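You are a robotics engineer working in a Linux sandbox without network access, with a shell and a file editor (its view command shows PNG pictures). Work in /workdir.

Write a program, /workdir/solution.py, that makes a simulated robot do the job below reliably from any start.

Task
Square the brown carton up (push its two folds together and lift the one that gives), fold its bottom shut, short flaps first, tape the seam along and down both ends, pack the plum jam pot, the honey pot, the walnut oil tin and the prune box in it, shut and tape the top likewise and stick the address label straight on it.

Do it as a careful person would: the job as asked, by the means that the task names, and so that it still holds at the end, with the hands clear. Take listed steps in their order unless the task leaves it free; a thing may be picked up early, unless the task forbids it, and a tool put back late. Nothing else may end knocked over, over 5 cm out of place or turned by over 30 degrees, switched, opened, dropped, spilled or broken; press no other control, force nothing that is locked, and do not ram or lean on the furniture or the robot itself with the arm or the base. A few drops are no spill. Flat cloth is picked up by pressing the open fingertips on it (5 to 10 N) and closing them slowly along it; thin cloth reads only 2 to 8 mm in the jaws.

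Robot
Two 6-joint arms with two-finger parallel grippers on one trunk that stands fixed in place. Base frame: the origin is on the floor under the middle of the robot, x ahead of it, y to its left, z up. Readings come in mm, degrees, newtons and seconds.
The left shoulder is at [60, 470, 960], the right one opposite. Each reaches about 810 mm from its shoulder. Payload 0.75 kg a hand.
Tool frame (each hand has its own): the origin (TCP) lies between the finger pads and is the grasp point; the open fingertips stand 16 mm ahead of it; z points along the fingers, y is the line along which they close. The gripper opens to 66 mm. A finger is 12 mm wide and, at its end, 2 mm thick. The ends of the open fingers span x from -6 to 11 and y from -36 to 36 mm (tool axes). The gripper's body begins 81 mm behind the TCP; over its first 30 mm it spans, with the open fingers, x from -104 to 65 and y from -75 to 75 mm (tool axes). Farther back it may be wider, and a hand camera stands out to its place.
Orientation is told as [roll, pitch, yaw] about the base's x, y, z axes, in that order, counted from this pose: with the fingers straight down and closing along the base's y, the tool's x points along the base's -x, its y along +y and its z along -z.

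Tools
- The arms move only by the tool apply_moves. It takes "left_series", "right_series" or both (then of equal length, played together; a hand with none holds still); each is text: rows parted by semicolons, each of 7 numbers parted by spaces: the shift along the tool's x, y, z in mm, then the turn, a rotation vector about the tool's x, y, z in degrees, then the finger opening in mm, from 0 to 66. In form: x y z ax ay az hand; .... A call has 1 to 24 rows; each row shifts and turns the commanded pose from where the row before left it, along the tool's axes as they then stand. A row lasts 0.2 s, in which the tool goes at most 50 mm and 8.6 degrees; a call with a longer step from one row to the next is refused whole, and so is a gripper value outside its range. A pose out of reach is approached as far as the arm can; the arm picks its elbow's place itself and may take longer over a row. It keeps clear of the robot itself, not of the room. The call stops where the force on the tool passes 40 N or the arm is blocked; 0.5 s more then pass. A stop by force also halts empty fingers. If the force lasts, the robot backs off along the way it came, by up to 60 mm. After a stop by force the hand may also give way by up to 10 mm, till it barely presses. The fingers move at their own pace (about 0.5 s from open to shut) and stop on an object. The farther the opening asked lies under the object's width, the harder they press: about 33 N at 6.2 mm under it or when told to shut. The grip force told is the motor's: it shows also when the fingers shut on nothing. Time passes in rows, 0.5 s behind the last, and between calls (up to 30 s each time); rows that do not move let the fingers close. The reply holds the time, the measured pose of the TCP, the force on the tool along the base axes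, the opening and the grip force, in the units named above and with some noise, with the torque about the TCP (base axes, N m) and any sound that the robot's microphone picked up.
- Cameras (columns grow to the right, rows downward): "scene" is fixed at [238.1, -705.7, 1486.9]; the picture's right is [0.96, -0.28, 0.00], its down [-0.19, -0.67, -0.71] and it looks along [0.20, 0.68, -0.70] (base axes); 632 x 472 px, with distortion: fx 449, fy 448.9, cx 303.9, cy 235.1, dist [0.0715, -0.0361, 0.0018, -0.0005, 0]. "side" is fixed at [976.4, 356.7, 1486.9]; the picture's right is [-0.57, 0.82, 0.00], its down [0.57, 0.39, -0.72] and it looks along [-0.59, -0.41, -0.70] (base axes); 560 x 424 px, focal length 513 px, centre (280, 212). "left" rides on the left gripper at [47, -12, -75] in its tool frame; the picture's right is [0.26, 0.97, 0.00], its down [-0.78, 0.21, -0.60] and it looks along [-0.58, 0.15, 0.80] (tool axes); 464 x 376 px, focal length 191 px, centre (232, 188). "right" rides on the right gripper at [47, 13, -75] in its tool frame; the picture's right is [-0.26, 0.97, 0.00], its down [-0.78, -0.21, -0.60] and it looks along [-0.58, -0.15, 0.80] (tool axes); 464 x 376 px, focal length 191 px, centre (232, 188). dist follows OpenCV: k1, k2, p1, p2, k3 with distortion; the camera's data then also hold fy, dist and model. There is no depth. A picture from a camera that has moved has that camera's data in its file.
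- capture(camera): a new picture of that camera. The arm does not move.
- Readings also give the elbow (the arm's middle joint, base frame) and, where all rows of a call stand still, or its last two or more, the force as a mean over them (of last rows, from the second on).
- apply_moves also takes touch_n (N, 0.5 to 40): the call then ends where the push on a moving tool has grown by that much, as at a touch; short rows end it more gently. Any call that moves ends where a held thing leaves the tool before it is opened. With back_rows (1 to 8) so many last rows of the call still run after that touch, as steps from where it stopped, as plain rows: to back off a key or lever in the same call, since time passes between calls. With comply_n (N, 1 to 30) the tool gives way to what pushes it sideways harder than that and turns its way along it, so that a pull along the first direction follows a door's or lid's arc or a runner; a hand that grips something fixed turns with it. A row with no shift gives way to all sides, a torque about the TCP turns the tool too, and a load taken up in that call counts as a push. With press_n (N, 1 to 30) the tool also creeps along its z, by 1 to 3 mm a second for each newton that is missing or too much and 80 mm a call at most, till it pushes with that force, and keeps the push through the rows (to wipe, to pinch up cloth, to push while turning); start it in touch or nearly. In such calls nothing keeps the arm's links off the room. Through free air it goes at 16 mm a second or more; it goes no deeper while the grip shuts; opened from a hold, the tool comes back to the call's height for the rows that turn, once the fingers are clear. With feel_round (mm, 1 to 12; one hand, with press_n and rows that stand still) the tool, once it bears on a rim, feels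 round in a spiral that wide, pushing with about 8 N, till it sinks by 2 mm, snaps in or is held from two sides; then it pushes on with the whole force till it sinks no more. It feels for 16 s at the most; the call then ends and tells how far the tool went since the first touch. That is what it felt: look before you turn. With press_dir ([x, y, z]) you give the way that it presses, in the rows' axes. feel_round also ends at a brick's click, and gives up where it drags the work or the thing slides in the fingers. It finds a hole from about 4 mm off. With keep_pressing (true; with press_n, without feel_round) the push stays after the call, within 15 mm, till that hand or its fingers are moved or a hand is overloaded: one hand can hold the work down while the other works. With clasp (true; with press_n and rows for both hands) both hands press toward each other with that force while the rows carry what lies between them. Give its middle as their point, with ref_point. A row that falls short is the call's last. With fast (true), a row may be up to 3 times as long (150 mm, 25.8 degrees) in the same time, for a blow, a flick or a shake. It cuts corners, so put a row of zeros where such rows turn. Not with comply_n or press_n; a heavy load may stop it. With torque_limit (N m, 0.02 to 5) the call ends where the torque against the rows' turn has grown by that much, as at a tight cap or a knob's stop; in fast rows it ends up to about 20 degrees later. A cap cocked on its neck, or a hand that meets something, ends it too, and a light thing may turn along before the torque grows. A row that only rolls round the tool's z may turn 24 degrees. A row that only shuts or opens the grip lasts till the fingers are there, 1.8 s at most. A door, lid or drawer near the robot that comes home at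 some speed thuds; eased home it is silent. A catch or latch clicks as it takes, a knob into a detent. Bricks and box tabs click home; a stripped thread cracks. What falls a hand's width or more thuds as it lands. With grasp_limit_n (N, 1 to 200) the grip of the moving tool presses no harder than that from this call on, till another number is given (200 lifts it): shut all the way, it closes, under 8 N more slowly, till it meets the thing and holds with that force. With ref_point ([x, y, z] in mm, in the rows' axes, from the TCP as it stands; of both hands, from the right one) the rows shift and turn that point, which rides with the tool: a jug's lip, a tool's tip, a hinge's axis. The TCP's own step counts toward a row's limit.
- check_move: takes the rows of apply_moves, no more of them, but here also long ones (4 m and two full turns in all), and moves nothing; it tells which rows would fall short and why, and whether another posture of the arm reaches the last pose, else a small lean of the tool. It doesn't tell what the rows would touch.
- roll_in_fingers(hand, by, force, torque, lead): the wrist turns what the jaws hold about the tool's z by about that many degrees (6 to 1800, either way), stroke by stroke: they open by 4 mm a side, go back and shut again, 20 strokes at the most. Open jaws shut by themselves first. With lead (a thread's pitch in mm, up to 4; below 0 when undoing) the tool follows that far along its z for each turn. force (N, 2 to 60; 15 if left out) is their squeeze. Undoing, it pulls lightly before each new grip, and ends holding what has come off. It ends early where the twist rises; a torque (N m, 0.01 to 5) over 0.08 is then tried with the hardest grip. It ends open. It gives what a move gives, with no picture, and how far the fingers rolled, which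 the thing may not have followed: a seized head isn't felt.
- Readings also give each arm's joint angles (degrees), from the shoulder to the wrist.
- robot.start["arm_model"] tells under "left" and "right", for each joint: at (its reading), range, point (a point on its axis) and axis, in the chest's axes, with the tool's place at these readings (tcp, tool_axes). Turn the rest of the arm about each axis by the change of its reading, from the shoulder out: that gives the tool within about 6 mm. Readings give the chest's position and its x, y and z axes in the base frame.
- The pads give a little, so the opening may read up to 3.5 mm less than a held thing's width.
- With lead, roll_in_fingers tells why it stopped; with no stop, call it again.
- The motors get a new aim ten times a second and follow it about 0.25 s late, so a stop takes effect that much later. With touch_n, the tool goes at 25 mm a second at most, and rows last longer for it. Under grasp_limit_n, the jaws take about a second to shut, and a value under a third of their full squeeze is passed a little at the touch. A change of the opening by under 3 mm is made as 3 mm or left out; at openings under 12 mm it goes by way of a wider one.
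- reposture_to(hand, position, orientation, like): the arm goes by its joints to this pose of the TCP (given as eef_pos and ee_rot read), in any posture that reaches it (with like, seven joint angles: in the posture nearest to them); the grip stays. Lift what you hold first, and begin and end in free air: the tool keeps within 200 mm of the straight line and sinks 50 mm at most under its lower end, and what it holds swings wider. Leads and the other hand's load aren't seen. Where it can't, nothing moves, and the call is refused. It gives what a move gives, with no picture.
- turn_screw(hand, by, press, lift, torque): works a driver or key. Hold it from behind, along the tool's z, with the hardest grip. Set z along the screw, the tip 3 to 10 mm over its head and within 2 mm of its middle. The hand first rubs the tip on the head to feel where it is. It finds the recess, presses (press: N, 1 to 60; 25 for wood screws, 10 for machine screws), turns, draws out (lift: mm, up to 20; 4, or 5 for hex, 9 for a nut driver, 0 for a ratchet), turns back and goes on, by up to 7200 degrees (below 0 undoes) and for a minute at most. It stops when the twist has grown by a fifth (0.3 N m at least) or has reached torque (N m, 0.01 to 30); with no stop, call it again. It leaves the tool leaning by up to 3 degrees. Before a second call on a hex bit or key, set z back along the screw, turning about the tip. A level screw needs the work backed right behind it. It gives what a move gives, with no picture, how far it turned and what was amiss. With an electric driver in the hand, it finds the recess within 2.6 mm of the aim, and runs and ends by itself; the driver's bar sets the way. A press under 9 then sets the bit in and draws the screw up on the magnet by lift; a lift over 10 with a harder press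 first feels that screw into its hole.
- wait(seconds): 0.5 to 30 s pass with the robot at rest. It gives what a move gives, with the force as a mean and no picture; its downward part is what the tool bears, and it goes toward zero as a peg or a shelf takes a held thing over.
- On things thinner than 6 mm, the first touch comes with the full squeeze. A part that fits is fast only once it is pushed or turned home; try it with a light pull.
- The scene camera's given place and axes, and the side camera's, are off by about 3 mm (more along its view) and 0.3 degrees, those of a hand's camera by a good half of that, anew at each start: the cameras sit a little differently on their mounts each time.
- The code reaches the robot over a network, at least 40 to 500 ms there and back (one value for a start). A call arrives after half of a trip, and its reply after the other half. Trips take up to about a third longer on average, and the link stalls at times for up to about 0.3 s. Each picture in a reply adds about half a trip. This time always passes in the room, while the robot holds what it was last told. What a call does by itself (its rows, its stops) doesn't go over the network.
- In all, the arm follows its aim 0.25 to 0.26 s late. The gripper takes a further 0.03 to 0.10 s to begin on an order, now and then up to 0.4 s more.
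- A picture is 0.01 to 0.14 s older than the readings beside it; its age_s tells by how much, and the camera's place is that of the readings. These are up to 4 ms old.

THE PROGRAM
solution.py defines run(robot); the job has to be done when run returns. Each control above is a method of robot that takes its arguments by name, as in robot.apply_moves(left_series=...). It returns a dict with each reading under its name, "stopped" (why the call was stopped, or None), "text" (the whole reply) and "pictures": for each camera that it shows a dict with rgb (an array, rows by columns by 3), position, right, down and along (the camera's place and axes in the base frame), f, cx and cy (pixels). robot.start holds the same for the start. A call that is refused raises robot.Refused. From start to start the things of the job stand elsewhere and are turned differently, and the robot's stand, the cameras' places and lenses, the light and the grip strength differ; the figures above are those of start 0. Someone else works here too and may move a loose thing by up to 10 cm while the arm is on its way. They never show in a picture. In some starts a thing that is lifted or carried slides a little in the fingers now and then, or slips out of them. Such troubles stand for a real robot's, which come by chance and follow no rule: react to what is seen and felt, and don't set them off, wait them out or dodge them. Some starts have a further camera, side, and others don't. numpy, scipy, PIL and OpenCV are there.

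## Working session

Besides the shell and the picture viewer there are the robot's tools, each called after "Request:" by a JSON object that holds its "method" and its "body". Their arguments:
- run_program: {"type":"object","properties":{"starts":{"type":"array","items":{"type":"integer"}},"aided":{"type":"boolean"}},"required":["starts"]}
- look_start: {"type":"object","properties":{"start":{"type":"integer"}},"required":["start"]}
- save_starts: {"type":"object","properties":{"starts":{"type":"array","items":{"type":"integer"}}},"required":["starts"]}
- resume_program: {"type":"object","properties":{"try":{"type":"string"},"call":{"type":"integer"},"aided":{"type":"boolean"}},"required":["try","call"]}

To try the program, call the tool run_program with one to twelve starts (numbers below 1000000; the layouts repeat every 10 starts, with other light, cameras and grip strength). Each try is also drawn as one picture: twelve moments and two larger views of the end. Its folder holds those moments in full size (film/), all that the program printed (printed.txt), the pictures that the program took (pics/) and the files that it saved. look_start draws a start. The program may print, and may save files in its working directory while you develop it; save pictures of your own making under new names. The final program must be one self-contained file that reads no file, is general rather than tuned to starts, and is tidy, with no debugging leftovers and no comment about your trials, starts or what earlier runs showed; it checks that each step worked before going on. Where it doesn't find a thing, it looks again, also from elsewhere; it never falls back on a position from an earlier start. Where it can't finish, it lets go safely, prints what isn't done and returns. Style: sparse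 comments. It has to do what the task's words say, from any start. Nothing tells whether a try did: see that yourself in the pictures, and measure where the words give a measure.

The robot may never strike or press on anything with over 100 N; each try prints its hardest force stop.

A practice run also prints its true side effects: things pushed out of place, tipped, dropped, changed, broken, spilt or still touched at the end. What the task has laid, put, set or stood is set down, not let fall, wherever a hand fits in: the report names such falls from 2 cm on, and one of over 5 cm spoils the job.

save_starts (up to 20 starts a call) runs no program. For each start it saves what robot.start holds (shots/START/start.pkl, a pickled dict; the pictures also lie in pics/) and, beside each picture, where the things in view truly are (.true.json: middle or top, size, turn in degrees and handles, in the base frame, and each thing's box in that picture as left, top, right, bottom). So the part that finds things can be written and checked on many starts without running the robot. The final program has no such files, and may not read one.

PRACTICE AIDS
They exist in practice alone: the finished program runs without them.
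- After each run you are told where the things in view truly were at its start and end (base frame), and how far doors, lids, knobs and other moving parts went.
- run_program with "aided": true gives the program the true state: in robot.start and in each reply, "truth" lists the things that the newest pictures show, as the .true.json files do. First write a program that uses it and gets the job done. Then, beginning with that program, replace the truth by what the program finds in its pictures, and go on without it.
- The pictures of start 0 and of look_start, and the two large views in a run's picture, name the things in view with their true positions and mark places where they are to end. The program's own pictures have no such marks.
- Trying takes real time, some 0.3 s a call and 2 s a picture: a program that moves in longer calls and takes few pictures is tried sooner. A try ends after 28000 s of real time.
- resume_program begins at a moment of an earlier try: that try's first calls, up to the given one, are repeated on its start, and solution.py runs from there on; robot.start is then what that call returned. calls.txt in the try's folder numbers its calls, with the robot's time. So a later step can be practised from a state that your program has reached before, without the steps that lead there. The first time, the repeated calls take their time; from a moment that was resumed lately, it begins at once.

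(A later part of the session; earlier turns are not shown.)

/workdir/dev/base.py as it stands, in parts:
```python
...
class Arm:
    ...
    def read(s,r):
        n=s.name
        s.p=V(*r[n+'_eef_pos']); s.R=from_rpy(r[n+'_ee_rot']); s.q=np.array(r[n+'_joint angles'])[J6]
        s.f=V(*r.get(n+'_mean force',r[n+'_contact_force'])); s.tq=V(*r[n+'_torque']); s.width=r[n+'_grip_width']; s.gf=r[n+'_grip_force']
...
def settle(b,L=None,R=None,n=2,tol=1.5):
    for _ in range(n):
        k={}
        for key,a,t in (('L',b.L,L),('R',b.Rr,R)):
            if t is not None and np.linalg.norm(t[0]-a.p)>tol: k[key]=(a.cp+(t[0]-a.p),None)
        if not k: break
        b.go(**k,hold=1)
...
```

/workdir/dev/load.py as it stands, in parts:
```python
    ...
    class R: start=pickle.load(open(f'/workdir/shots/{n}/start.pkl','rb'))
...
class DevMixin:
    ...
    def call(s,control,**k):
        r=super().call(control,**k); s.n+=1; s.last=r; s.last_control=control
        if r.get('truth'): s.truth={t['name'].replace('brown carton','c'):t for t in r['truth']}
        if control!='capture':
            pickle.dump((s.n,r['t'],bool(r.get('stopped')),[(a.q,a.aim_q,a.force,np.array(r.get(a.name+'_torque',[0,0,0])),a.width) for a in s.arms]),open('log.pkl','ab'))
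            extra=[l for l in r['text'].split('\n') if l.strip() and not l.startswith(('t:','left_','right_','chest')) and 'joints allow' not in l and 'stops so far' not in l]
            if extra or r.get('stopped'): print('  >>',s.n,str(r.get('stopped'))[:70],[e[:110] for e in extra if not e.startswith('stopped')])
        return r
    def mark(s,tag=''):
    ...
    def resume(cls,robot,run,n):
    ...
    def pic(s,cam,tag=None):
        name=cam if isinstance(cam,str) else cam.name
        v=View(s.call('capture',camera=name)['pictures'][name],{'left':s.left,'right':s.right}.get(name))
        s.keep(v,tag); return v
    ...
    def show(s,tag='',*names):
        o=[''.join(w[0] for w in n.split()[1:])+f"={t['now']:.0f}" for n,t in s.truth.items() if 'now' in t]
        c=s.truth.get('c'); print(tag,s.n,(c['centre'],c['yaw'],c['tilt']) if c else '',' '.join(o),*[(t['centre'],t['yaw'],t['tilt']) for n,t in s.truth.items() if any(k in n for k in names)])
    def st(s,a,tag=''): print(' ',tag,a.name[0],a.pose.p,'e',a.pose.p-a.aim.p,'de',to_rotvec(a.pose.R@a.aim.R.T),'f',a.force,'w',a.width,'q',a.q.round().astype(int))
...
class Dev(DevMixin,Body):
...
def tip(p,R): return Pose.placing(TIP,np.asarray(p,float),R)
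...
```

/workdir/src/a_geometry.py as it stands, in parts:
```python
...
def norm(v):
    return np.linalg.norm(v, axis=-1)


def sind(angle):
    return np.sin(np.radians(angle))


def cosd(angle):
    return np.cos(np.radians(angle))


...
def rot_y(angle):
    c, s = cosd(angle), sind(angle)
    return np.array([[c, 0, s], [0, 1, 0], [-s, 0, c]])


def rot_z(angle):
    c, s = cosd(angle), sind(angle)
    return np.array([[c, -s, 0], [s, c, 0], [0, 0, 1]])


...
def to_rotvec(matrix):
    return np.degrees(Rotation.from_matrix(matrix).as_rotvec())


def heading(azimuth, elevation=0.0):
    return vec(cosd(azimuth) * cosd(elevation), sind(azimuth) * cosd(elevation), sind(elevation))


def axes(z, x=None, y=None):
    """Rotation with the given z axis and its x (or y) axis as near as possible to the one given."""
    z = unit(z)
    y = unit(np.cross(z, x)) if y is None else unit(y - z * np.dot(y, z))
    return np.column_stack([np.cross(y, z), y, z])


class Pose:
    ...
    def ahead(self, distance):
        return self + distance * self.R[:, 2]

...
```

Request:
{"method": "resume_program", "body": {"try": "022_start3", "call": 46, "aided": true}}

```text
start 3: the program ran to its end; ended at 170 s after 59 calls; force stops 0; side effects: pk carton front bottom is still touched; picture: runs/023_start3/film.png
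truly, at the start (base frame, mm): brown carton middle [473.0, 35.0, 742.0], turned -90.0 degrees; plum jam pot middle [407.0, 255.0, 771.0], turned -152.0 degrees; brown carton inside top [428.0, 35.0, 818.0], turned -90.0 degrees; honey pot middle [384.0, 364.0, 771.0], turned 133.0 degrees; walnut oil tin middle [505.0, 248.0, 770.0], turned 145.0 degrees; prune box middle [498.0, 345.0, 760.0], turned 54.0 degrees; address label middle [410.0, -340.0, 815.0], turned -90.0 degrees; brown carton back bottom flap middle [384.0, -115.0, 751.0], turned to 0.0 degrees (shut 90.0, open 0.0); brown carton left bottom flap middle [388.0, 70.0, 748.0], turned to 0.0 degrees (shut 90.0, open 0.0); brown carton right bottom flap middle [388.0, -150.0, 744.0], turned to -0.0 degrees (shut 90.0, open 0.0); brown carton front bottom flap middle [384.0, 35.0, 742.0], turned to 0.0 degrees (shut 90.0, open 0.0); brown carton left wall middle [473.0, 70.0, 748.0], turned to 2.0 degrees (shut 90.0, open 0.0); brown carton back wall middle [473.0, -115.0, 751.0], turned to 178.0 degrees (shut 90.0, open 0.0); brown carton right wall middle [473.0, -150.0, 744.0], turned to 2.0 degrees (shut 90.0, open 0.0); brown carton left top flap middle [558.0, 70.0, 748.0], turned to 0.0 degrees (shut 90.0, open 0.0); red tape gun middle [677.0, 211.0, 769.0], turned -90.0 degrees
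truly, at the end (base frame, mm): brown carton middle [455.0, 29.0, 742.0], turned -89.0 degrees; plum jam pot middle [407.0, 255.0, 771.0], turned -152.0 degrees; brown carton inside top [410.0, 29.0, 818.0], turned -89.0 degrees; honey pot middle [384.0, 364.0, 771.0], turned 133.0 degrees; walnut oil tin middle [505.0, 248.0, 770.0], turned 145.0 degrees; prune box middle [498.0, 345.0, 760.0], turned 54.0 degrees; address label middle [410.0, -340.0, 815.0], turned -90.0 degrees; brown carton front bottom flap middle [366.0, 28.0, 742.0], turned to -0.0 degrees (shut 90.0, open 0.0); brown carton back bottom flap middle [380.0, -45.0, 905.0], turned to -49.4 degrees (shut 90.0, open 0.0); brown carton right bottom flap middle [372.0, -120.0, 808.0], turned to 1.1 degrees (shut 90.0, open 0.0); brown carton left bottom flap middle [368.0, 103.0, 810.0], turned to 0.0 degrees (shut 90.0, open 0.0); brown carton right wall middle [457.0, -119.0, 808.0], turned to 60.8 degrees (shut 90.0, open 0.0); brown carton back wall middle [456.0, -44.0, 876.0], turned to 119.2 degrees (shut 90.0, open 0.0); brown carton left wall middle [453.0, 104.0, 810.0], turned to 60.8 degrees (shut 90.0, open 0.0); brown carton front top flap middle [544.0, 31.0, 743.0], turned to 1.2 degrees (shut 90.0, open 0.0); brown carton right top flap middle [542.0, -117.0, 808.0], turned to 1.1 degrees (shut 90.0, open 0.0)
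truly, parts that move: brown carton back bottom flap turns from 90 (shut) to 0 (open) degrees: 0 at the start, -85.8 to 0 on the way, -49.4 at the end; brown carton left bottom flap turns from 90 (shut) to 0 (open) degrees: 0 at the start, 0 to 0 on the way, 0 at the end; brown carton right bottom flap turns from 90 (shut) to 0 (open) degrees: -0 at the start, -7.4 to 1.1 on the way, 1.1 at the end; brown carton front bottom flap turns from 90 (shut) to 0 (open) degrees: 0 at the start, -0.7 to 0.1 on the way, -0 at the end; brown carton left wall turns from 90 (shut) to 0 (open) degrees: 2 at the start, 2 to 116.1 on the way, 60.8 at the end; brown carton back wall turns from 90 (shut) to 0 (open) degrees: 178 at the start, 63.9 to 178 on the way, 119.2 at the end; brown carton right wall turns from 90 (shut) to 0 (open) degrees: 2 at the start, 2 to 116.1 on the way, 60.8 at the end; brown carton left top flap turns from 90 (shut) to 0 (open) degrees: 0 at the start, -1.4 to 0 on the way, -0.8 at the end
   r [ 419.6 -158.3  788. ] e [-0.5  1.3  2.8] de [ 0.  -0.1  0.2] f [-4.2 -4.6  4.8] w 2.4 q [ 56  34 115 -93  38  49]
grip 51 ([510.0, 40.0, 742.0], -89.0, 0) rbf=0 bbf=-41 rw=2 bw=178 lbf=0 lw=2 fbf=0 rtf=1
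dragged 56 ([455.0, 28.0, 742.0], -90.0, 0) rbf=0 bbf=-41 rw=2 bw=178 lw=2 ltf=-1 lbf=0 ftf=0 rtf=1
   r [ 405.9 -167.1  809. ] e [1.9 4.9 7. ] de [ 0.6 -0.5  0.4] f [1.3 2.3 3.9] w 2.7 q [ 41  32  93   0  53 -47]
90 60 ([458.0, 31.0, 747.0], -89.0, 2) bbf=-85 rbf=0 rw=2 bw=178 lw=2 rtf=1 lbf=0 ltf=-1 btf=-1
   r [ 404.9 -168.7  806.2] e [0.8 3.3 4.1] de [ 0.4 -0.2  0.3] f [0.7 1.  3.5] w 2.7 q [ 41  32  93   0  53 -47]
90w 62 ([458.0, 29.0, 746.0], -90.0, 2) bbf=-86 rbf=0 rw=2 bw=178 lw=2 rtf=1 lbf=0 btf=-1 ltf=-1
rel 66 ([453.0, 32.0, 742.0], -89.0, 0) bbf=-49 rbf=0 rw=2 bw=178 lw=2 ltf=-1 lbf=0 rtf=1 ftf=1
relw 68 ([453.0, 32.0, 742.0], -89.0, 0) bbf=-49 rbf=0 rw=2 bw=178 lw=2 ltf=-1 lbf=0 rtf=1 ftf=1
  >> 74 None ["left hand out of reach, approached as far as the arm can: row 5 (row 5: the arm would meet the robot's body; s"]
[352.1 -31.7 742.4] [353.6 -34.7 744. ]
   l [340.6 -27.6 753. ] e [ -6.6  -0.1 -15.1] de [ 0.9  1.3 -0.3] f [ 1.3 -2.3 13.1] w 0.0 q [  75   54   78  -69   50 -153]
pin 81 ([455.0, 31.0, 742.0], -89.0, 0) bbf=-52 rbf=0 fbf=-0 lbf=0 rw=3 bw=177 lw=3 rtf=1
MARK pin 82
   r [ 367.9 -111.1  910.9] e [-4.8 -1.8 -6.9] de [-0.4  0.9  0. ] f [-2.  -4.5 -8.2] w 2.4 q [ 63  18 104 -45  48   2]
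t50 89 ([455.0, 29.0, 743.0], -89.0, 0) bbf=-54 fbf=-0 bw=130 rbf=0 lbf=0 rw=50 lw=50 btf=-1 rtf=1
   r [365.   50.4 927.8] e [-8.3  5.   9.8] de [ 0.6 -0.3  0.6] f [-4.5 -5.4  6.1] w 2.4 q [ 71  44  56 -38  68  -8]
[351.1 -32.5 742.5]
t116 98 ([455.0, 29.0, 742.0], -89.0, 0) bbf=-51 fbf=-0 rbf=-7 bw=64 rw=116 lbf=0 btf=-1 lw=116 rtf=1
MARK t116 99
   r [365.5 -38.8 941. ] e [-2.6  4.2  1.9] de [-0.1 -0.2  0.4] f [ 2.8 11.   3.6] w 2.7 q [ 67  26  85 -41  58  -3]
t80 101 ([455.0, 29.0, 742.0], -89.0, 0) bbf=-50 fbf=-0 rbf=1 bw=99 rw=81 lbf=0 btf=-1 lw=81 ftf=1
free 104 ([455.0, 29.0, 742.0], -89.0, 0) fbf=-0 bbf=-49 rbf=1 lbf=0 rw=61 bw=119 lw=61 ftf=1 rtf=1
MARK free 105
```

```bash
cd /workdir
cat > solution.py <<'E'
exec(open('/workdir/dev/load.py').read())
def run(robot):
    b=Dev.resume(robot,'023_start3',99); L=b.left; R=b.right
    def snap(t,cam='side'): b.pic(cam); b.show(t)
    def RS(f,a=0): return rot_y(f)@rot_z(a)@axes(X,x=-Y)
    def flap(k,a,th=2,r=42,y=-200,t=0): return k@tip(vec(-r*cosd(a),y+150*(1-cosd(th)),3.7+150*sind(th)+r*sind(a)),RS(a,t))
    k=Pose((405,30,742))
    for i in range(4): b.call('wait',seconds=30)
    snap('held')
    b.move(R,[flap(k,52,t) for t in (105,95,90,80)],speed=8); b.st(R); snap('t80')
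    b.set_grip(R,50); b.move(R,R.aim.ahead(-50),speed=10); snap('free')
    b.call('wait',seconds=30); snap('free30')
E
python dev/dry.py 2>&1 | tail -3
```

```text
dry ok
```

Request:
{"method": "resume_program", "body": {"try": "023_start3", "call": 99, "aided": true}}

```text
start 3: the program ran to its end; ended at 322 s after 12 calls; force stops 0; side effects: pk carton front bottom is still touched; picture: runs/024_start3/film.png
truly, at the start (base frame, mm): brown carton middle [473.0, 35.0, 742.0], turned -90.0 degrees; plum jam pot middle [407.0, 255.0, 771.0], turned -152.0 degrees; brown carton inside top [428.0, 35.0, 818.0], turned -90.0 degrees; honey pot middle [384.0, 364.0, 771.0], turned 133.0 degrees; walnut oil tin middle [505.0, 248.0, 770.0], turned 145.0 degrees; prune box middle [498.0, 345.0, 760.0], turned 54.0 degrees; address label middle [410.0, -340.0, 815.0], turned -90.0 degrees; brown carton back bottom flap middle [384.0, -115.0, 751.0], turned to 0.0 degrees (shut 90.0, open 0.0); brown carton left bottom flap middle [388.0, 70.0, 748.0], turned to 0.0 degrees (shut 90.0, open 0.0); brown carton right bottom flap middle [388.0, -150.0, 744.0], turned to -0.0 degrees (shut 90.0, open 0.0); brown carton front bottom flap middle [384.0, 35.0, 742.0], turned to 0.0 degrees (shut 90.0, open 0.0); brown carton left wall middle [473.0, 70.0, 748.0], turned to 2.0 degrees (shut 90.0, open 0.0); brown carton back wall middle [473.0, -115.0, 751.0], turned to 178.0 degrees (shut 90.0, open 0.0); brown carton right wall middle [473.0, -150.0, 744.0], turned to 2.0 degrees (shut 90.0, open 0.0); brown carton left top flap middle [558.0, 70.0, 748.0], turned to 0.0 degrees (shut 90.0, open 0.0); red tape gun middle [677.0, 211.0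, 769.0], turned -90.0 degrees
truly, at the end (base frame, mm): brown carton middle [456.0, 29.0, 742.0], turned -89.0 degrees; plum jam pot middle [407.0, 255.0, 771.0], turned -152.0 degrees; brown carton inside top [411.0, 29.0, 818.0], turned -89.0 degrees; honey pot middle [384.0, 364.0, 771.0], turned 133.0 degrees; walnut oil tin middle [505.0, 248.0, 770.0], turned 145.0 degrees; prune box middle [498.0, 345.0, 760.0], turned 54.0 degrees; address label middle [410.0, -340.0, 815.0], turned -90.0 degrees; brown carton front bottom flap middle [367.0, 28.0, 742.0], turned to -0.0 degrees (shut 90.0, open 0.0); brown carton back bottom flap middle [381.0, -28.0, 913.0], turned to -49.4 degrees (shut 90.0, open 0.0); brown carton right bottom flap middle [373.0, -111.0, 813.0], turned to 1.0 degrees (shut 90.0, open 0.0); brown carton back wall middle [456.0, -27.0, 885.0], turned to 112.1 degrees (shut 90.0, open 0.0); brown carton left bottom flap middle [369.0, 112.0, 814.0], turned to 0.0 degrees (shut 90.0, open 0.0); brown carton right wall middle [457.0, -110.0, 813.0], turned to 67.9 degrees (shut 90.0, open 0.0); brown carton left wall middle [454.0, 113.0, 814.0], turned to 67.9 degrees (shut 90.0, open 0.0); brown carton front top flap middle [544.0, 31.0, 742.0], turned to 1.0 degrees (shut 90.0, open 0.0); brown carton right top flap middle [542.0, -109.0, 813.0], turned to 1.0 degrees (shut 90.0, open 0.0)
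truly, parts that move: brown carton back bottom flap turns from 90 (shut) to 0 (open) degrees: 0 at the start, -85.8 to 0 on the way, -49.4 at the end; brown carton left bottom flap turns from 90 (shut) to 0 (open) degrees: 0 at the start, 0 to 0 on the way, 0 at the end; brown carton right bottom flap turns from 90 (shut) to 0 (open) degrees: -0 at the start, -8 to 1 on the way, 1 at the end; brown carton front bottom flap turns from 90 (shut) to 0 (open) degrees: 0 at the start, -0.7 to 0.1 on the way, -0 at the end; brown carton left wall turns from 90 (shut) to 0 (open) degrees: 2 at the start, 2 to 116.8 on the way, 67.9 at the end; brown carton back wall turns from 90 (shut) to 0 (open) degrees: 178 at the start, 63.2 to 178 on the way, 112.1 at the end; brown carton right wall turns from 90 (shut) to 0 (open) degrees: 2 at the start, 2 to 116.8 on the way, 67.9 at the end; brown carton left top flap turns from 90 (shut) to 0 (open) degrees: 0 at the start, -0.9 to 0 on the way, -0.8 at the end
held 104 ([456.0, 29.0, 742.0], -89.0, 0) bbf=-51 fbf=-0 rbf=-8 bw=63 rw=117 lbf=0 btf=-1 lw=117 rtf=1
   r [365.8 -39.2 940. ] e [-3.5  4.3  0.9] de [-0.4 -0.4  0.8] f [ 2.6 11.   3. ] w 2.4 q [ 67  26  85 -41  59  -3]
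t80 106 ([456.0, 29.0, 742.0], -89.0, 0) bbf=-50 fbf=-0 rbf=1 bw=100 rw=80 lbf=0 btf=-1 lw=80 ftf=1
free 109 ([456.0, 29.0, 742.0], -89.0, 0) fbf=-0 bbf=-49 rbf=1 bw=112 rw=68 lbf=0 lw=68 ftf=1 btf=-1
free30 111 ([456.0, 29.0, 742.0], -89.0, 0) fbf=-0 bbf=-49 rbf=1 bw=112 lbf=0 rw=68 lw=68 ftf=1 rtf=1
```

```bash
cd /workdir; cat > solution.py <<'E'
exec(open('/workdir/dev/load.py').read())
def run(robot):
    b=Dev.resume(robot,'023_start3',105); L=b.left; R=b.right
    def snap(t,cam='side'): b.pic(cam); b.show(t)
    def RS(f,a=0): return rot_y(f)@rot_z(a)@axes(X,x=-Y)
    def flap(k,a,th=2,r=42,y=-200,t=0): return k@tip(vec(-r*cosd(a),y+150*(1-cosd(th)),3.7*(th<20)+150*sind(th)+r*sind(a)),RS(a,t))
    k=Pose((405,29,742)); G=flap(k,50,61)
    b.move(R,G.ahead(-55)); b.move(R,G,speed=10); b.settle({R:G}); b.set_grip(R,0)
    RP=axes(heading(-8,-41),x=-Y); pin=vec(355,-35,744)
    b.press({L:0*Z}); b.move(L,tip(pin+14*Z,RP),speed=8)
    k=Pose((405,-65,742)); b.move(R,flap(k,50,61),speed=10); b.settle({R:flap(k,50,61)}); snap('shifted')
    b.move(L,tip(pin,RP),speed=5); b.press({L:-12*Z})
    b.move(R,[flap(k,50,t) for t in (70,80,90,100,110,120,128)],speed=10,rest=1); b.st(R); snap('t128')
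    b.press({L:0*Z}); b.move(L,tip(pin+vec(-35,10,15),RP),speed=10); b.move(L,tip(pin+vec(-50,150,110),axes(heading(-30,-45),x=-Y))); snap('unpinned')
    b.lead({R:[flap(k,50,t) for t in (135,142,150,156,162,162)]}); b.st(R); b.call('wait',seconds=2); snap('t162'); b.mark('t162')
    b.move(R,[flap(k,50,t) for t in (150,135,120,105,90)],speed=10,rest=1); b.st(R); snap('t90')
    b.set_grip(R,40); b.move(R,R.aim.ahead(-60),speed=10); snap('free'); b.pic('scene'); b.mark('free')
E
python dev/dry.py 2>&1 | tail -20
```

```text
call 113 gap 100 palm [  5. 186.] margin [16. 58.] q4 [51, 42]
call 114 gap 100 palm [  5. 186.] margin [16. 58.] q4 [51, 42]
call 115 gap 25 palm [  5. 173.] margin [16. 38.] q4 [51, 57]
call 117 gap 25 palm [  5. 173.] margin [16. 38.] q4 [51, 57]
call 121 gap 22 palm [121. 161.] margin [46. 34.] q4 [27, 58]
call 122 gap 9 palm [121. 147.] margin [46. 31.] q4 [27, 58]
call 123 gap 10 palm [121. 130.] margin [46. 28.] q4 [27, 58]
call 124 gap 7 palm [121. 116.] margin [46. 25.] q4 [27, 58]
call 125 gap 4 palm [121. 101.] margin [46. 23.] q4 [27, 57]
call 126 gap 4 palm [121. 101.] margin [46. 23.] q4 [27, 57]
call 127 gap 4 palm [121. 101.] margin [46. 23.] q4 [27, 57]
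call 129 gap 4 palm [121. 101.] margin [46. 23.] q4 [27, 57]
dry ok
```

```bash
cd /workdir; sed -i 's/pin+vec(-50,150,110)/pin+vec(-50,240,160)/; s/b.move(L,tip(pin+vec(-35,10,15),RP),speed=10); /b.move(L,[tip(pin+vec(-35,10,15),RP),tip(pin+vec(-45,120,35),RP)],speed=15); /' solution.py; python dev/dry.py 2>&1 | tail -8
```

```text
call 113 gap 100 palm [  5. 186.] margin [16. 58.] q4 [51, 42]
call 114 gap 100 palm [  5. 186.] margin [16. 58.] q4 [51, 42]
call 115 gap 25 palm [  5. 173.] margin [16. 38.] q4 [51, 57]
call 117 gap 25 palm [  5. 173.] margin [16. 38.] q4 [51, 57]
dry ok
```

Request:
{"method": "resume_program", "body": {"try": "023_start3", "call": 105, "aided": true}}

```text
start 3: the program ran to its end; ended at 219 s after 37 calls; force stops 0; side effects: none; picture: runs/025_start3/film.png
truly, at the start (base frame, mm): brown carton middle [473.0, 35.0, 742.0], turned -90.0 degrees; plum jam pot middle [407.0, 255.0, 771.0], turned -152.0 degrees; brown carton inside top [428.0, 35.0, 818.0], turned -90.0 degrees; honey pot middle [384.0, 364.0, 771.0], turned 133.0 degrees; walnut oil tin middle [505.0, 248.0, 770.0], turned 145.0 degrees; prune box middle [498.0, 345.0, 760.0], turned 54.0 degrees; address label middle [410.0, -340.0, 815.0], turned -90.0 degrees; brown carton back bottom flap middle [384.0, -115.0, 751.0], turned to 0.0 degrees (shut 90.0, open 0.0); brown carton left bottom flap middle [388.0, 70.0, 748.0], turned to 0.0 degrees (shut 90.0, open 0.0); brown carton right bottom flap middle [388.0, -150.0, 744.0], turned to -0.0 degrees (shut 90.0, open 0.0); brown carton front bottom flap middle [384.0, 35.0, 742.0], turned to 0.0 degrees (shut 90.0, open 0.0); brown carton left wall middle [473.0, 70.0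, 748.0], turned to 2.0 degrees (shut 90.0, open 0.0); brown carton back wall middle [473.0, -115.0, 751.0], turned to 178.0 degrees (shut 90.0, open 0.0); brown carton right wall middle [473.0, -150.0, 744.0], turned to 2.0 degrees (shut 90.0, open 0.0); brown carton left top flap middle [558.0, 70.0, 748.0], turned to 0.0 degrees (shut 90.0, open 0.0); red tape gun middle [677.0, 211.0, 769.0], turned -90.0 degrees
truly, at the end (base frame, mm): brown carton middle [407.0, 37.0, 742.0], turned -73.0 degrees; plum jam pot middle [397.0, 299.0, 771.0], turned -166.0 degrees; brown carton inside top [364.0, 24.0, 818.0], turned -73.0 degrees; honey pot middle [384.0, 364.0, 771.0], turned 133.0 degrees; walnut oil tin middle [480.0, 335.0, 770.0], turned 100.0 degrees; prune box middle [506.0, 384.0, 760.0], turned 82.0 degrees; address label middle [410.0, -340.0, 815.0], turned -90.0 degrees; brown carton back bottom flap middle [366.0, -91.0, 876.0], turned to -46.6 degrees (shut 90.0, open 0.0); brown carton back wall middle [439.0, -68.0, 848.0], turned to 136.9 degrees (shut 90.0, open 0.0); brown carton left bottom flap middle [309.0, 66.0, 797.0], turned to -0.8 degrees (shut 90.0, open 0.0); brown carton right bottom flap middle [375.0, -147.0, 793.0], turned to -0.0 degrees (shut 90.0, open 0.0); brown carton left wall middle [390.0, 91.0, 796.0], turned to 43.1 degrees (shut 90.0, open 0.0); brown carton right wall middle [456.0, -122.0, 794.0], turned to 43.1 degrees (shut 90.0, open 0.0); brown carton left top flap middle [471.0, 116.0, 796.0], turned to -0.1 degrees (shut 90.0, open 0.0); brown carton back top flap middle [524.0, -42.0, 849.0], turned to -1.0 degrees (shut 90.0, open 0.0); brown carton front bottom flap middle [322.0, 10.0, 742.0], turned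 to 0.0 degrees (shut 90.0, open 0.0)
truly, parts that move: brown carton back bottom flap turns from 90 (shut) to 0 (open) degrees: 0 at the start, -51.4 to 0 on the way, -46.6 at the end; brown carton left bottom flap turns from 90 (shut) to 0 (open) degrees: 0 at the start, -12.3 to 0 on the way, -0.8 at the end; brown carton right bottom flap turns from 90 (shut) to 0 (open) degrees: -0 at the start, -7.4 to 1.1 on the way, -0 at the end; brown carton front bottom flap turns from 90 (shut) to 0 (open) degrees: 0 at the start, -9.3 to 9.2 on the way, 0 at the end; brown carton left wall turns from 90 (shut) to 0 (open) degrees: 2 at the start, 2 to 127.1 on the way, 43.1 at the end; brown carton back wall turns from 90 (shut) to 0 (open) degrees: 178 at the start, 52.9 to 178 on the way, 136.9 at the end; brown carton right wall turns from 90 (shut) to 0 (open) degrees: 2 at the start, 2 to 127.1 on the way, 43.1 at the end; brown carton left top flap turns from 90 (shut) to 0 (open) degrees: 0 at the start, -0.8 to 0.4 on the way, -0.1 at the end
shifted 118 ([449.0, -57.0, 745.0], -90.0, 2) fbf=-2 bbf=-49 lbf=-5 bw=122 rbf=1 lw=58 rw=58 btf=-1 rtf=1
   r [365.2 -19.4 906.4] e [-2.5  0.8  1.8] de [-0.2  0.2  0.3] f [ -6.9 -14.9  -0.2] w 2.4 q [ 69  32  82 -44  58   2]
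t128 122 ([451.0, -63.0, 742.0], -90.0, 0) fbf=-0 bbf=-50 bw=53 rbf=1 lbf=-1 rw=127 lw=127 btf=-1 ftf=1 rtf=1
unpinned 126 ([402.0, 199.0, 852.0], -84.0, 27) lbf=-6 rbf=-0 fbf=-9 bbf=-24 rw=10 bw=170 lw=10 rtf=1 btf=-1 ltf=0
   r [368.6  30.9 831.5] e [ 4.7 -3.1  1.7] de [ 0.4  0.1 -1.2] f [ -3.4 -15.1   3. ] w 2.4 q [ 70  48  68 -45  58   7]
t162 134 ([422.0, 243.0, 795.0], -82.0, 14) bbf=-46 rbf=-0 lbf=-1 bw=165 rw=15 fbf=-0 lw=15 rtf=1 btf=-1 ltf=-0 ftf=1
MARK t162 135
   r [ 366.1 -111.9  928.8] e [-1.6  0.6 -7.7] de [-1.3  0.6  0.3] f [ 5.6 11.5 -3.5] w 2.4 q [ 64  16 103 -47  51   2]
t90 137 ([401.0, 50.0, 779.0], -80.0, 14) bbf=-41 rbf=-0 bw=122 lbf=-1 rw=58 lw=58 btf=-1 rtf=1 fbf=-0
free 140 ([407.0, 37.0, 742.0], -73.0, 0) bbf=-47 bw=137 lbf=-1 rbf=-0 lw=43 rw=43 ltf=-0 btf=-1 fbf=0
MARK free 142
```

```bash
cd /workdir; python dev/mont.py 025 3 0.75 side n=106-134
```

```text
Traceback (most recent call last):
  File "/workdir/dev/mont.py", line 17, in <module>
    h=max(i.shape[0] for i in ims); w=max(i.shape[1] for i in ims)
ValueError: max() iterable argument is empty
```

View /workdir/tmp/a.png

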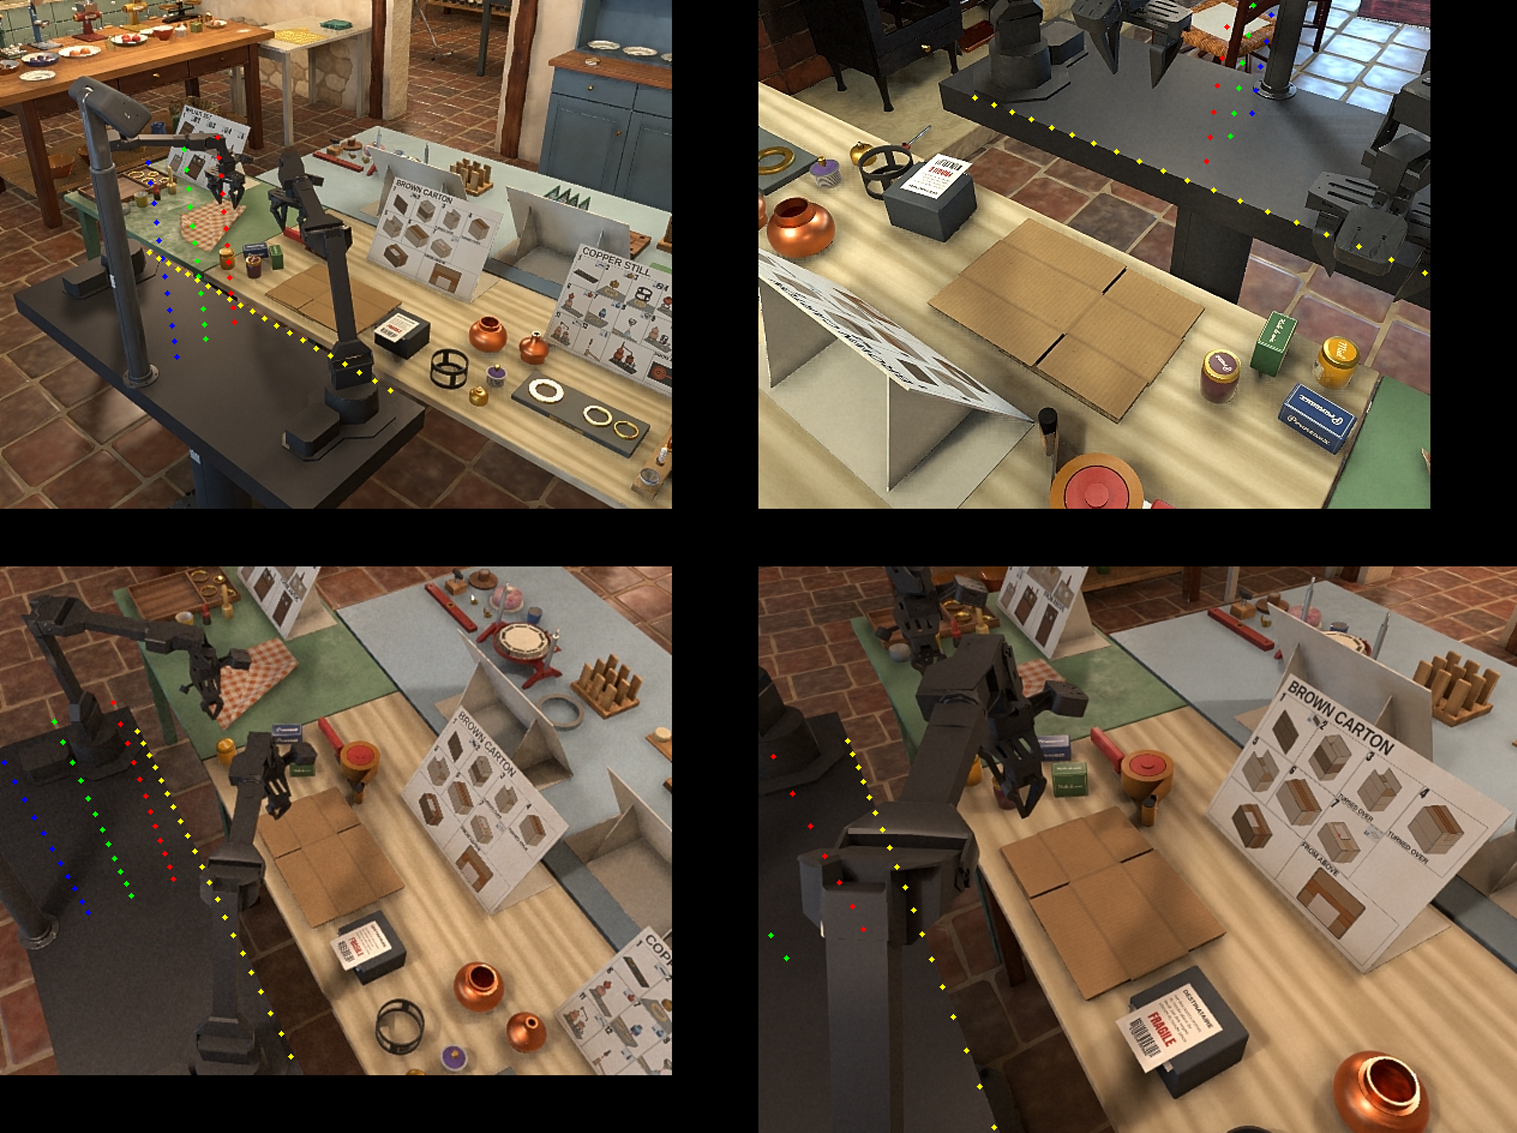

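```bash
cd /workdir; python dev/mont.py 025 3 0.7 side
```

```text
6
```

View /workdir/tmp/a.png

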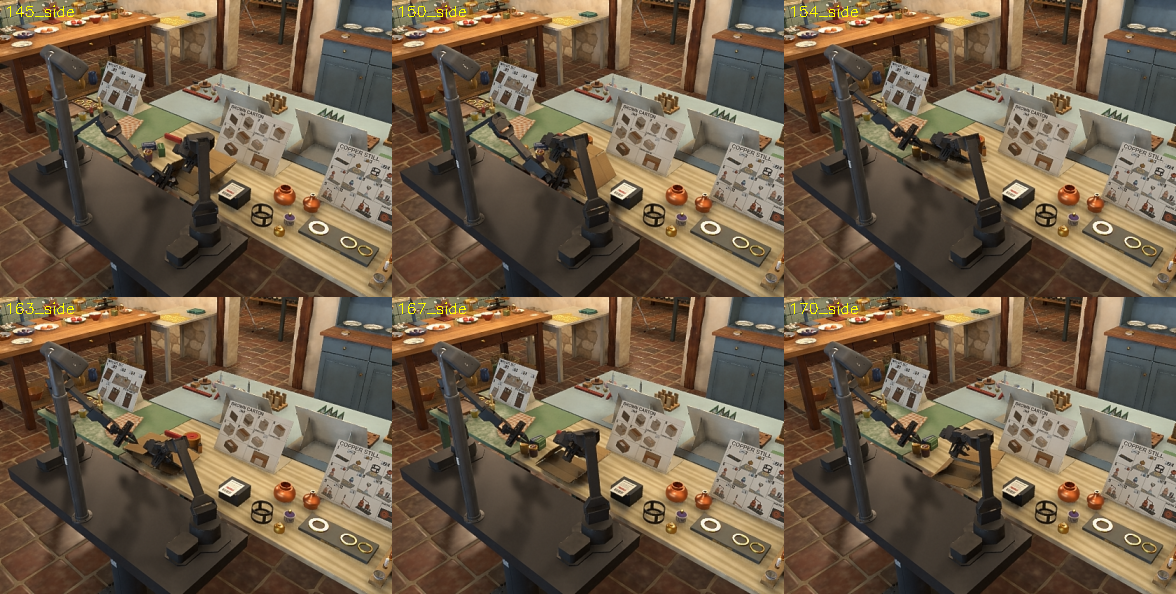

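```bash
cd /workdir; python - <<'E'
s=open('solution.py').read()
a=s.index("    b.press({L:0*Z}); b.move(L,[tip(pin+vec(-35"); c=s.index("    b.lead({R:[flap(k,50,t) for t in (135")
s=s[:a]+"""    b.mark('t128')
    b.press({L:0*Z}); snap('unpressed'); b.move(L,tip(pin+vec(0,0,8),RP),speed=4); snap('up'); b.move(L,tip(pin+vec(-50,0,20),RP),speed=10); snap('back'); b.move(L,tip(pin+vec(-55,120,35),RP),speed=15); snap('left'); b.move(L,tip(pin+vec(-70,240,160),axes(heading(-30,-45),x=-Y))); snap('unpinned')
"""+s[c:]
s=s.replace("cam='side'","cam='scene'")
open('solution.py','w').write(s)
E
python dev/dry.py 2>&1 | tail -8
```

```text
call 113 gap 100 palm [  5. 186.] margin [16. 58.] q4 [51, 42]
call 114 gap 100 palm [  5. 186.] margin [16. 58.] q4 [51, 42]
call 115 gap 25 palm [  5. 173.] margin [16. 38.] q4 [51, 57]
call 117 gap 25 palm [  5. 173.] margin [16. 38.] q4 [51, 57]
call 118 gap 25 palm [  5. 173.] margin [16. 38.] q4 [51, 57]
call 120 gap 22 palm [ 13. 173.] margin [17. 38.] q4 [51, 57]
call 122 gap 15 palm [ 25. 173.] margin [20. 38.] q4 [54, 57]
dry ok
```

Request:
{"method": "resume_program", "body": {"try": "023_start3", "call": 105, "aided": true}}

```text
start 3: the program ran to its end; ended at 217 s after 40 calls; force stops 1, the hardest at 40 N; side effects: pk carton front bottom is still touched; picture: runs/026_start3/film.png
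truly, at the start (base frame, mm): brown carton middle [473.0, 35.0, 742.0], turned -90.0 degrees; plum jam pot middle [407.0, 255.0, 771.0], turned -152.0 degrees; brown carton inside top [428.0, 35.0, 818.0], turned -90.0 degrees; honey pot middle [384.0, 364.0, 771.0], turned 133.0 degrees; walnut oil tin middle [505.0, 248.0, 770.0], turned 145.0 degrees; prune box middle [498.0, 345.0, 760.0], turned 54.0 degrees; address label middle [410.0, -340.0, 815.0], turned -90.0 degrees; brown carton back bottom flap middle [384.0, -115.0, 751.0], turned to 0.0 degrees (shut 90.0, open 0.0); brown carton left bottom flap middle [388.0, 70.0, 748.0], turned to 0.0 degrees (shut 90.0, open 0.0); brown carton right bottom flap middle [388.0, -150.0, 744.0], turned to -0.0 degrees (shut 90.0, open 0.0); brown carton front bottom flap middle [384.0, 35.0, 742.0], turned to 0.0 degrees (shut 90.0, open 0.0); brown carton left wall middle [473.0, 70.0, 748.0], turned to 2.0 degrees (shut 90.0, open 0.0); brown carton back wall middle [473.0, -115.0, 751.0], turned to 178.0 degrees (shut 90.0, open 0.0); brown carton right wall middle [473.0, -150.0, 744.0], turned to 2.0 degrees (shut 90.0, open 0.0); brown carton left top flap middle [558.0, 70.0, 748.0], turned to 0.0 degrees (shut 90.0, open 0.0); red tape gun middle [677.0, 211.0, 769.0], turned -90.0 degrees
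truly, at the end (base frame, mm): brown carton middle [445.0, -35.0, 744.0], turned -91.0 degrees; plum jam pot middle [407.0, 255.0, 771.0], turned -152.0 degrees; brown carton inside top [401.0, -33.0, 822.0], turned -91.0 degrees; honey pot middle [384.0, 364.0, 771.0], turned 133.0 degrees; walnut oil tin middle [505.0, 248.0, 770.0], turned 145.0 degrees; prune box middle [498.0, 345.0, 760.0], turned 54.0 degrees; address label middle [410.0, -340.0, 815.0], turned -90.0 degrees; brown carton front bottom flap middle [356.0, -33.0, 747.0], turned to 1.9 degrees (shut 90.0, open 0.0); brown carton back bottom flap middle [371.0, -58.0, 926.0], turned to -48.6 degrees (shut 90.0, open 0.0); brown carton left bottom flap middle [363.0, 67.0, 820.0], turned to -1.3 degrees (shut 90.0, open 0.0); brown carton left wall middle [447.0, 64.0, 819.0], turned to 79.2 degrees (shut 90.0, open 0.0); brown carton back wall middle [447.0, -60.0, 896.0], turned to 100.8 degrees (shut 90.0, open 0.0); brown carton right bottom flap middle [359.0, -159.0, 823.0], turned to -1.4 degrees (shut 90.0, open 0.0); brown carton right wall middle [444.0, -159.0, 822.0], turned to 79.2 degrees (shut 90.0, open 0.0); brown carton front top flap middle [534.0, -36.0, 744.0], turned to 1.3 degrees (shut 90.0, open 0.0); brown carton left top flap middle [532.0, 63.0, 817.0], turned to 0.4 degrees (shut 90.0, open 0.0)
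truly, parts that move: brown carton back bottom flap turns from 90 (shut) to 0 (open) degrees: 0 at the start, -50.3 to 0 on the way, -48.6 at the end; brown carton left bottom flap turns from 90 (shut) to 0 (open) degrees: 0 at the start, -4.3 to 0 on the way, -1.3 at the end; brown carton right bottom flap turns from 90 (shut) to 0 (open) degrees: -0 at the start, -1.4 to 1.1 on the way, -1.4 at the end; brown carton front bottom flap turns from 90 (shut) to 0 (open) degrees: 0 at the start, -2.1 to 3.3 on the way, 1.9 at the end; brown carton left wall turns from 90 (shut) to 0 (open) degrees: 2 at the start, 2 to 135 on the way, 79.2 at the end; brown carton back wall turns from 90 (shut) to 0 (open) degrees: 178 at the start, 45 to 178 on the way, 100.8 at the end; brown carton right wall turns from 90 (shut) to 0 (open) degrees: 2 at the start, 2 to 135 on the way, 79.2 at the end; brown carton left top flap turns from 90 (shut) to 0 (open) degrees: 0 at the start, 0 to 0.4 on the way, 0.4 at the end
shifted 117 ([450.0, -58.0, 745.0], -90.0, 2) fbf=-2 bbf=-49 lbf=-4 bw=122 rbf=1 lw=58 rw=58 btf=-1 rtf=1
   r [365.5 -19.4 907.1] e [-2.2  0.8  2.5] de [-0.   0.   0.3] f [ -5.  -12.6   1.3] w 2.4 q [ 69  32  82 -45  57   2]
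t128 121 ([451.0, -63.0, 742.0], -90.0, 0) fbf=-0 bbf=-50 bw=53 rbf=1 lbf=-1 rw=127 lw=127 btf=-1 ftf=1
MARK t128 122
unpressed 124 ([451.0, -63.0, 742.0], -90.0, 0) fbf=-0 bbf=-50 bw=53 rbf=1 lbf=-1 rw=127 lw=127 btf=-1 ftf=1
up 126 ([451.0, -63.0, 742.0], -90.0, 0) fbf=-0 bbf=-50 bw=53 rbf=1 lbf=-1 rw=127 lw=127 btf=-1 ftf=1
  >> 127 None ["left hand out of reach, approached as far as the arm can: row 6 (row 6: the arm would meet the robot's body; s"]
back 128 ([433.0, -47.0, 743.0], -88.0, 2) fbf=1 bbf=-48 rbf=1 bw=53 lbf=-1 rw=127 lw=127 btf=-1 ftf=2
  >> 129 None ["left hand out of reach, approached as far as the arm can: row 1 (row 1: the arm would meet the robot's body; s"]
left 130 ([431.0, -45.0, 744.0], -88.0, 2) fbf=2 bbf=-47 rbf=1 bw=53 lbf=-1 rw=127 lw=127 btf=-1 ftf=2
  >> 131 None ["left hand out of reach, approached as far as the arm can: row 1 (row 1: the arm would meet the robot's body; s"]
unpinned 132 ([431.0, -45.0, 744.0], -88.0, 2) fbf=2 bbf=-47 rbf=1 bw=53 lbf=-1 rw=127 lw=127 btf=-1 ftf=2
  >> 135 stopped in row 6 (right hand): the force on the tool passed its limit  []
   r [357.4  30.2 891. ] e [0. 0. 0.] de [0. 0. 0.] f [ 3.1 11.   1.2] w 2.7 q [ 72  38  75 -47  55   4]
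t162 137 ([445.0, -34.0, 745.0], -90.0, 2) fbf=3 bbf=-46 rbf=-1 bw=45 lbf=-1 rw=135 lw=135 btf=-1 ftf=1
MARK t162 138
   r [ 361.5 -107.2  936. ] e [-6.3  5.3 -0.5] de [0.5 0.3 0.4] f [2.2 9.3 1.5] w 2.4 q [ 65  15 104 -47  51   3]
t90 140 ([445.0, -35.0, 743.0], -91.0, 1) fbf=2 bbf=-49 lbf=-1 bw=101 rbf=-1 lw=79 rw=79 btf=-1 ftf=1
free 143 ([445.0, -35.0, 744.0], -91.0, 1) fbf=2 bbf=-49 lbf=-1 lw=79 bw=101 rbf=-1 rw=79 ftf=1 ltf=0
MARK free 145
```

```bash
cd /workdir; cat > solution.py <<'E'
exec(open('/workdir/dev/load.py').read())
import re
def run(robot):
    b=Dev.resume(robot,'023_start3',105); L=b.left; R=b.right
    def snap(t,cam='scene'): b.pic(cam); b.show(t)
    def RS(f,a=0): return rot_y(f)@rot_z(a)@axes(X,x=-Y)
    def flap(k,a,th=2,r=42,y=-200,t=0): return k@tip(vec(-r*cosd(a),y+150*(1-cosd(th)),3.7*(th<20)+150*sind(th)+r*sind(a)),RS(a,t))
    def probe(a,P,d,n=20):
        if getattr(robot,'dry',0): return
        ps=[P+k*d for k in range(n)]; S=a.sent; rows=[]; q=a.aim_q; qs=[]
        for p in ps:
            q=a.joints_for(p,q)
            if q is None: break
            st=S.inv@a.nominal(q); S=a.nominal(q); rows.append(' '.join('%.2f'%v for v in (*st.p,*to_rotvec(st.R),a.grip))); qs.append(q)
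        r=robot.check_move(**{a.name+'_series':'; '.join(rows)}); b.n+=1; m=re.search(r'row (\d+)',r['text'])
        if not m or 'body' not in r['text']: print('none',r['text'][:200]); return
        q=qs[int(m.group(1))-1]; C,rad=a.shell(q,a.grip); C=(a.base.inv@C)[:-18]; w=a.links(q)[1]
        dist=norm(np.maximum(np.c_[C[:,0]-170,C[:,2]-833,793-C[:,2]],0))
        print('row',m.group(1),'wrist',w,'nearest',C[dist.argmin()],dist.min().round())
    k=Pose((405,29,742)); G=flap(k,50,61)
    b.move(R,G.ahead(-55)); b.move(R,G,speed=10); b.settle({R:G}); b.set_grip(R,0)
    RP=axes(heading(-8,-41),x=-Y); pin=vec(372,-62,744)
    b.press({L:0*Z}); b.move(L,L.aim+14*Z,speed=8)
    for z,Rm in [(744,RP),(764,RP),(790,RP),(820,RP),(764,axes(heading(-30,-41),x=-Y)),(764,axes(heading(-8,-25),x=-Z)),(800,axes(heading(-8,-10),x=-Z)),(850,axes(heading(-8,0),x=-Z))]: probe(L,tip(vec(400,-40,z),Rm),-6*X,24)
    k=Pose((422,-10,742)); b.follow({R:flap(k,50,61),L:tip(pin+14*Z,RP)},speed=10); b.settle({R:flap(k,50,61)}); snap('shifted')
    b.move(L,tip(pin,RP),speed=5); b.press({L:-12*Z})
    b.move(R,[flap(k,50,t) for t in (70,80,90,102)],speed=10,rest=1); b.press({R:-4*Z}); b.st(R); snap('t100'); b.mark('t100')
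    b.press({L:0*Z}); b.move(L,[tip(pin+vec(0,0,10),RP),tip(pin+vec(-38,10,25),RP)],speed=8); snap('back'); b.move(L,[tip(pin+vec(-45,150,60),axes(heading(-30,-45),x=-Y)),tip(pin+vec(-50,280,180),axes(heading(-30,-50),x=-Y))]); snap('unpinned')
    def sh(t): return -Y*max(0,t-135)*2
    b.move(R,[flap(k,50,t) for t in (110,120,130)],speed=10,rest=1); b.st(R); snap('t130')
    b.move(R,[flap(k,50,t)+sh(t) for t in (135,142,150,156,162,162)],speed=8,rest=2); b.st(R); b.call('wait',seconds=2); snap('t162'); b.mark('t162')
    b.press({R:0*Z}); b.move(R,[flap(k,50,t)+sh(162) for t in (150,135,120,105,90)],speed=10,rest=1); b.st(R); snap('t90')
    b.set_grip(R,40); b.move(R,R.aim.ahead(-60),speed=10); snap('free'); b.mark('free')
E
python dev/dry.py 2>&1 | tail -8
```

```text
    b.press({L:0*Z}); b.move(L,[tip(pin+vec(0,0,10),RP),tip(pin+vec(-38,10,25),RP)],speed=8); snap('back'); b.move(L,[tip(pin+vec(-45,150,60),axes(heading(-30,-45),x=-Y)),tip(pin+vec(-50,280,180),axes(heading(-30,-50),x=-Y))]); snap('unpinned')
                                                                                                            ~~~~~~^^^^^^^^^^^^^^^^^^^^^^^^^^^^^^^^^^^^^^^^^^^^^^^^^^^^^^^^^^^^^^^^^^^^^^^^^^^^^^^^^^^^^^^^^^^^^^^^^^^^^^^^^^^^^^^^
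  File "/workdir/src/b_arm.py", line 189, in move
    return self.follow({arm: route}, **options)
           ~~~~~~~~~~~^^^^^^^^^^^^^^^^^^^^^^^^^
  File "/workdir/src/b_arm.py", line 184, in follow
    raise Failure(f'the {arm.name} hand cannot reach {np.round(goal.p)}')
<run_path>.Failure: the left hand cannot reach [314. 226. 936.]
```

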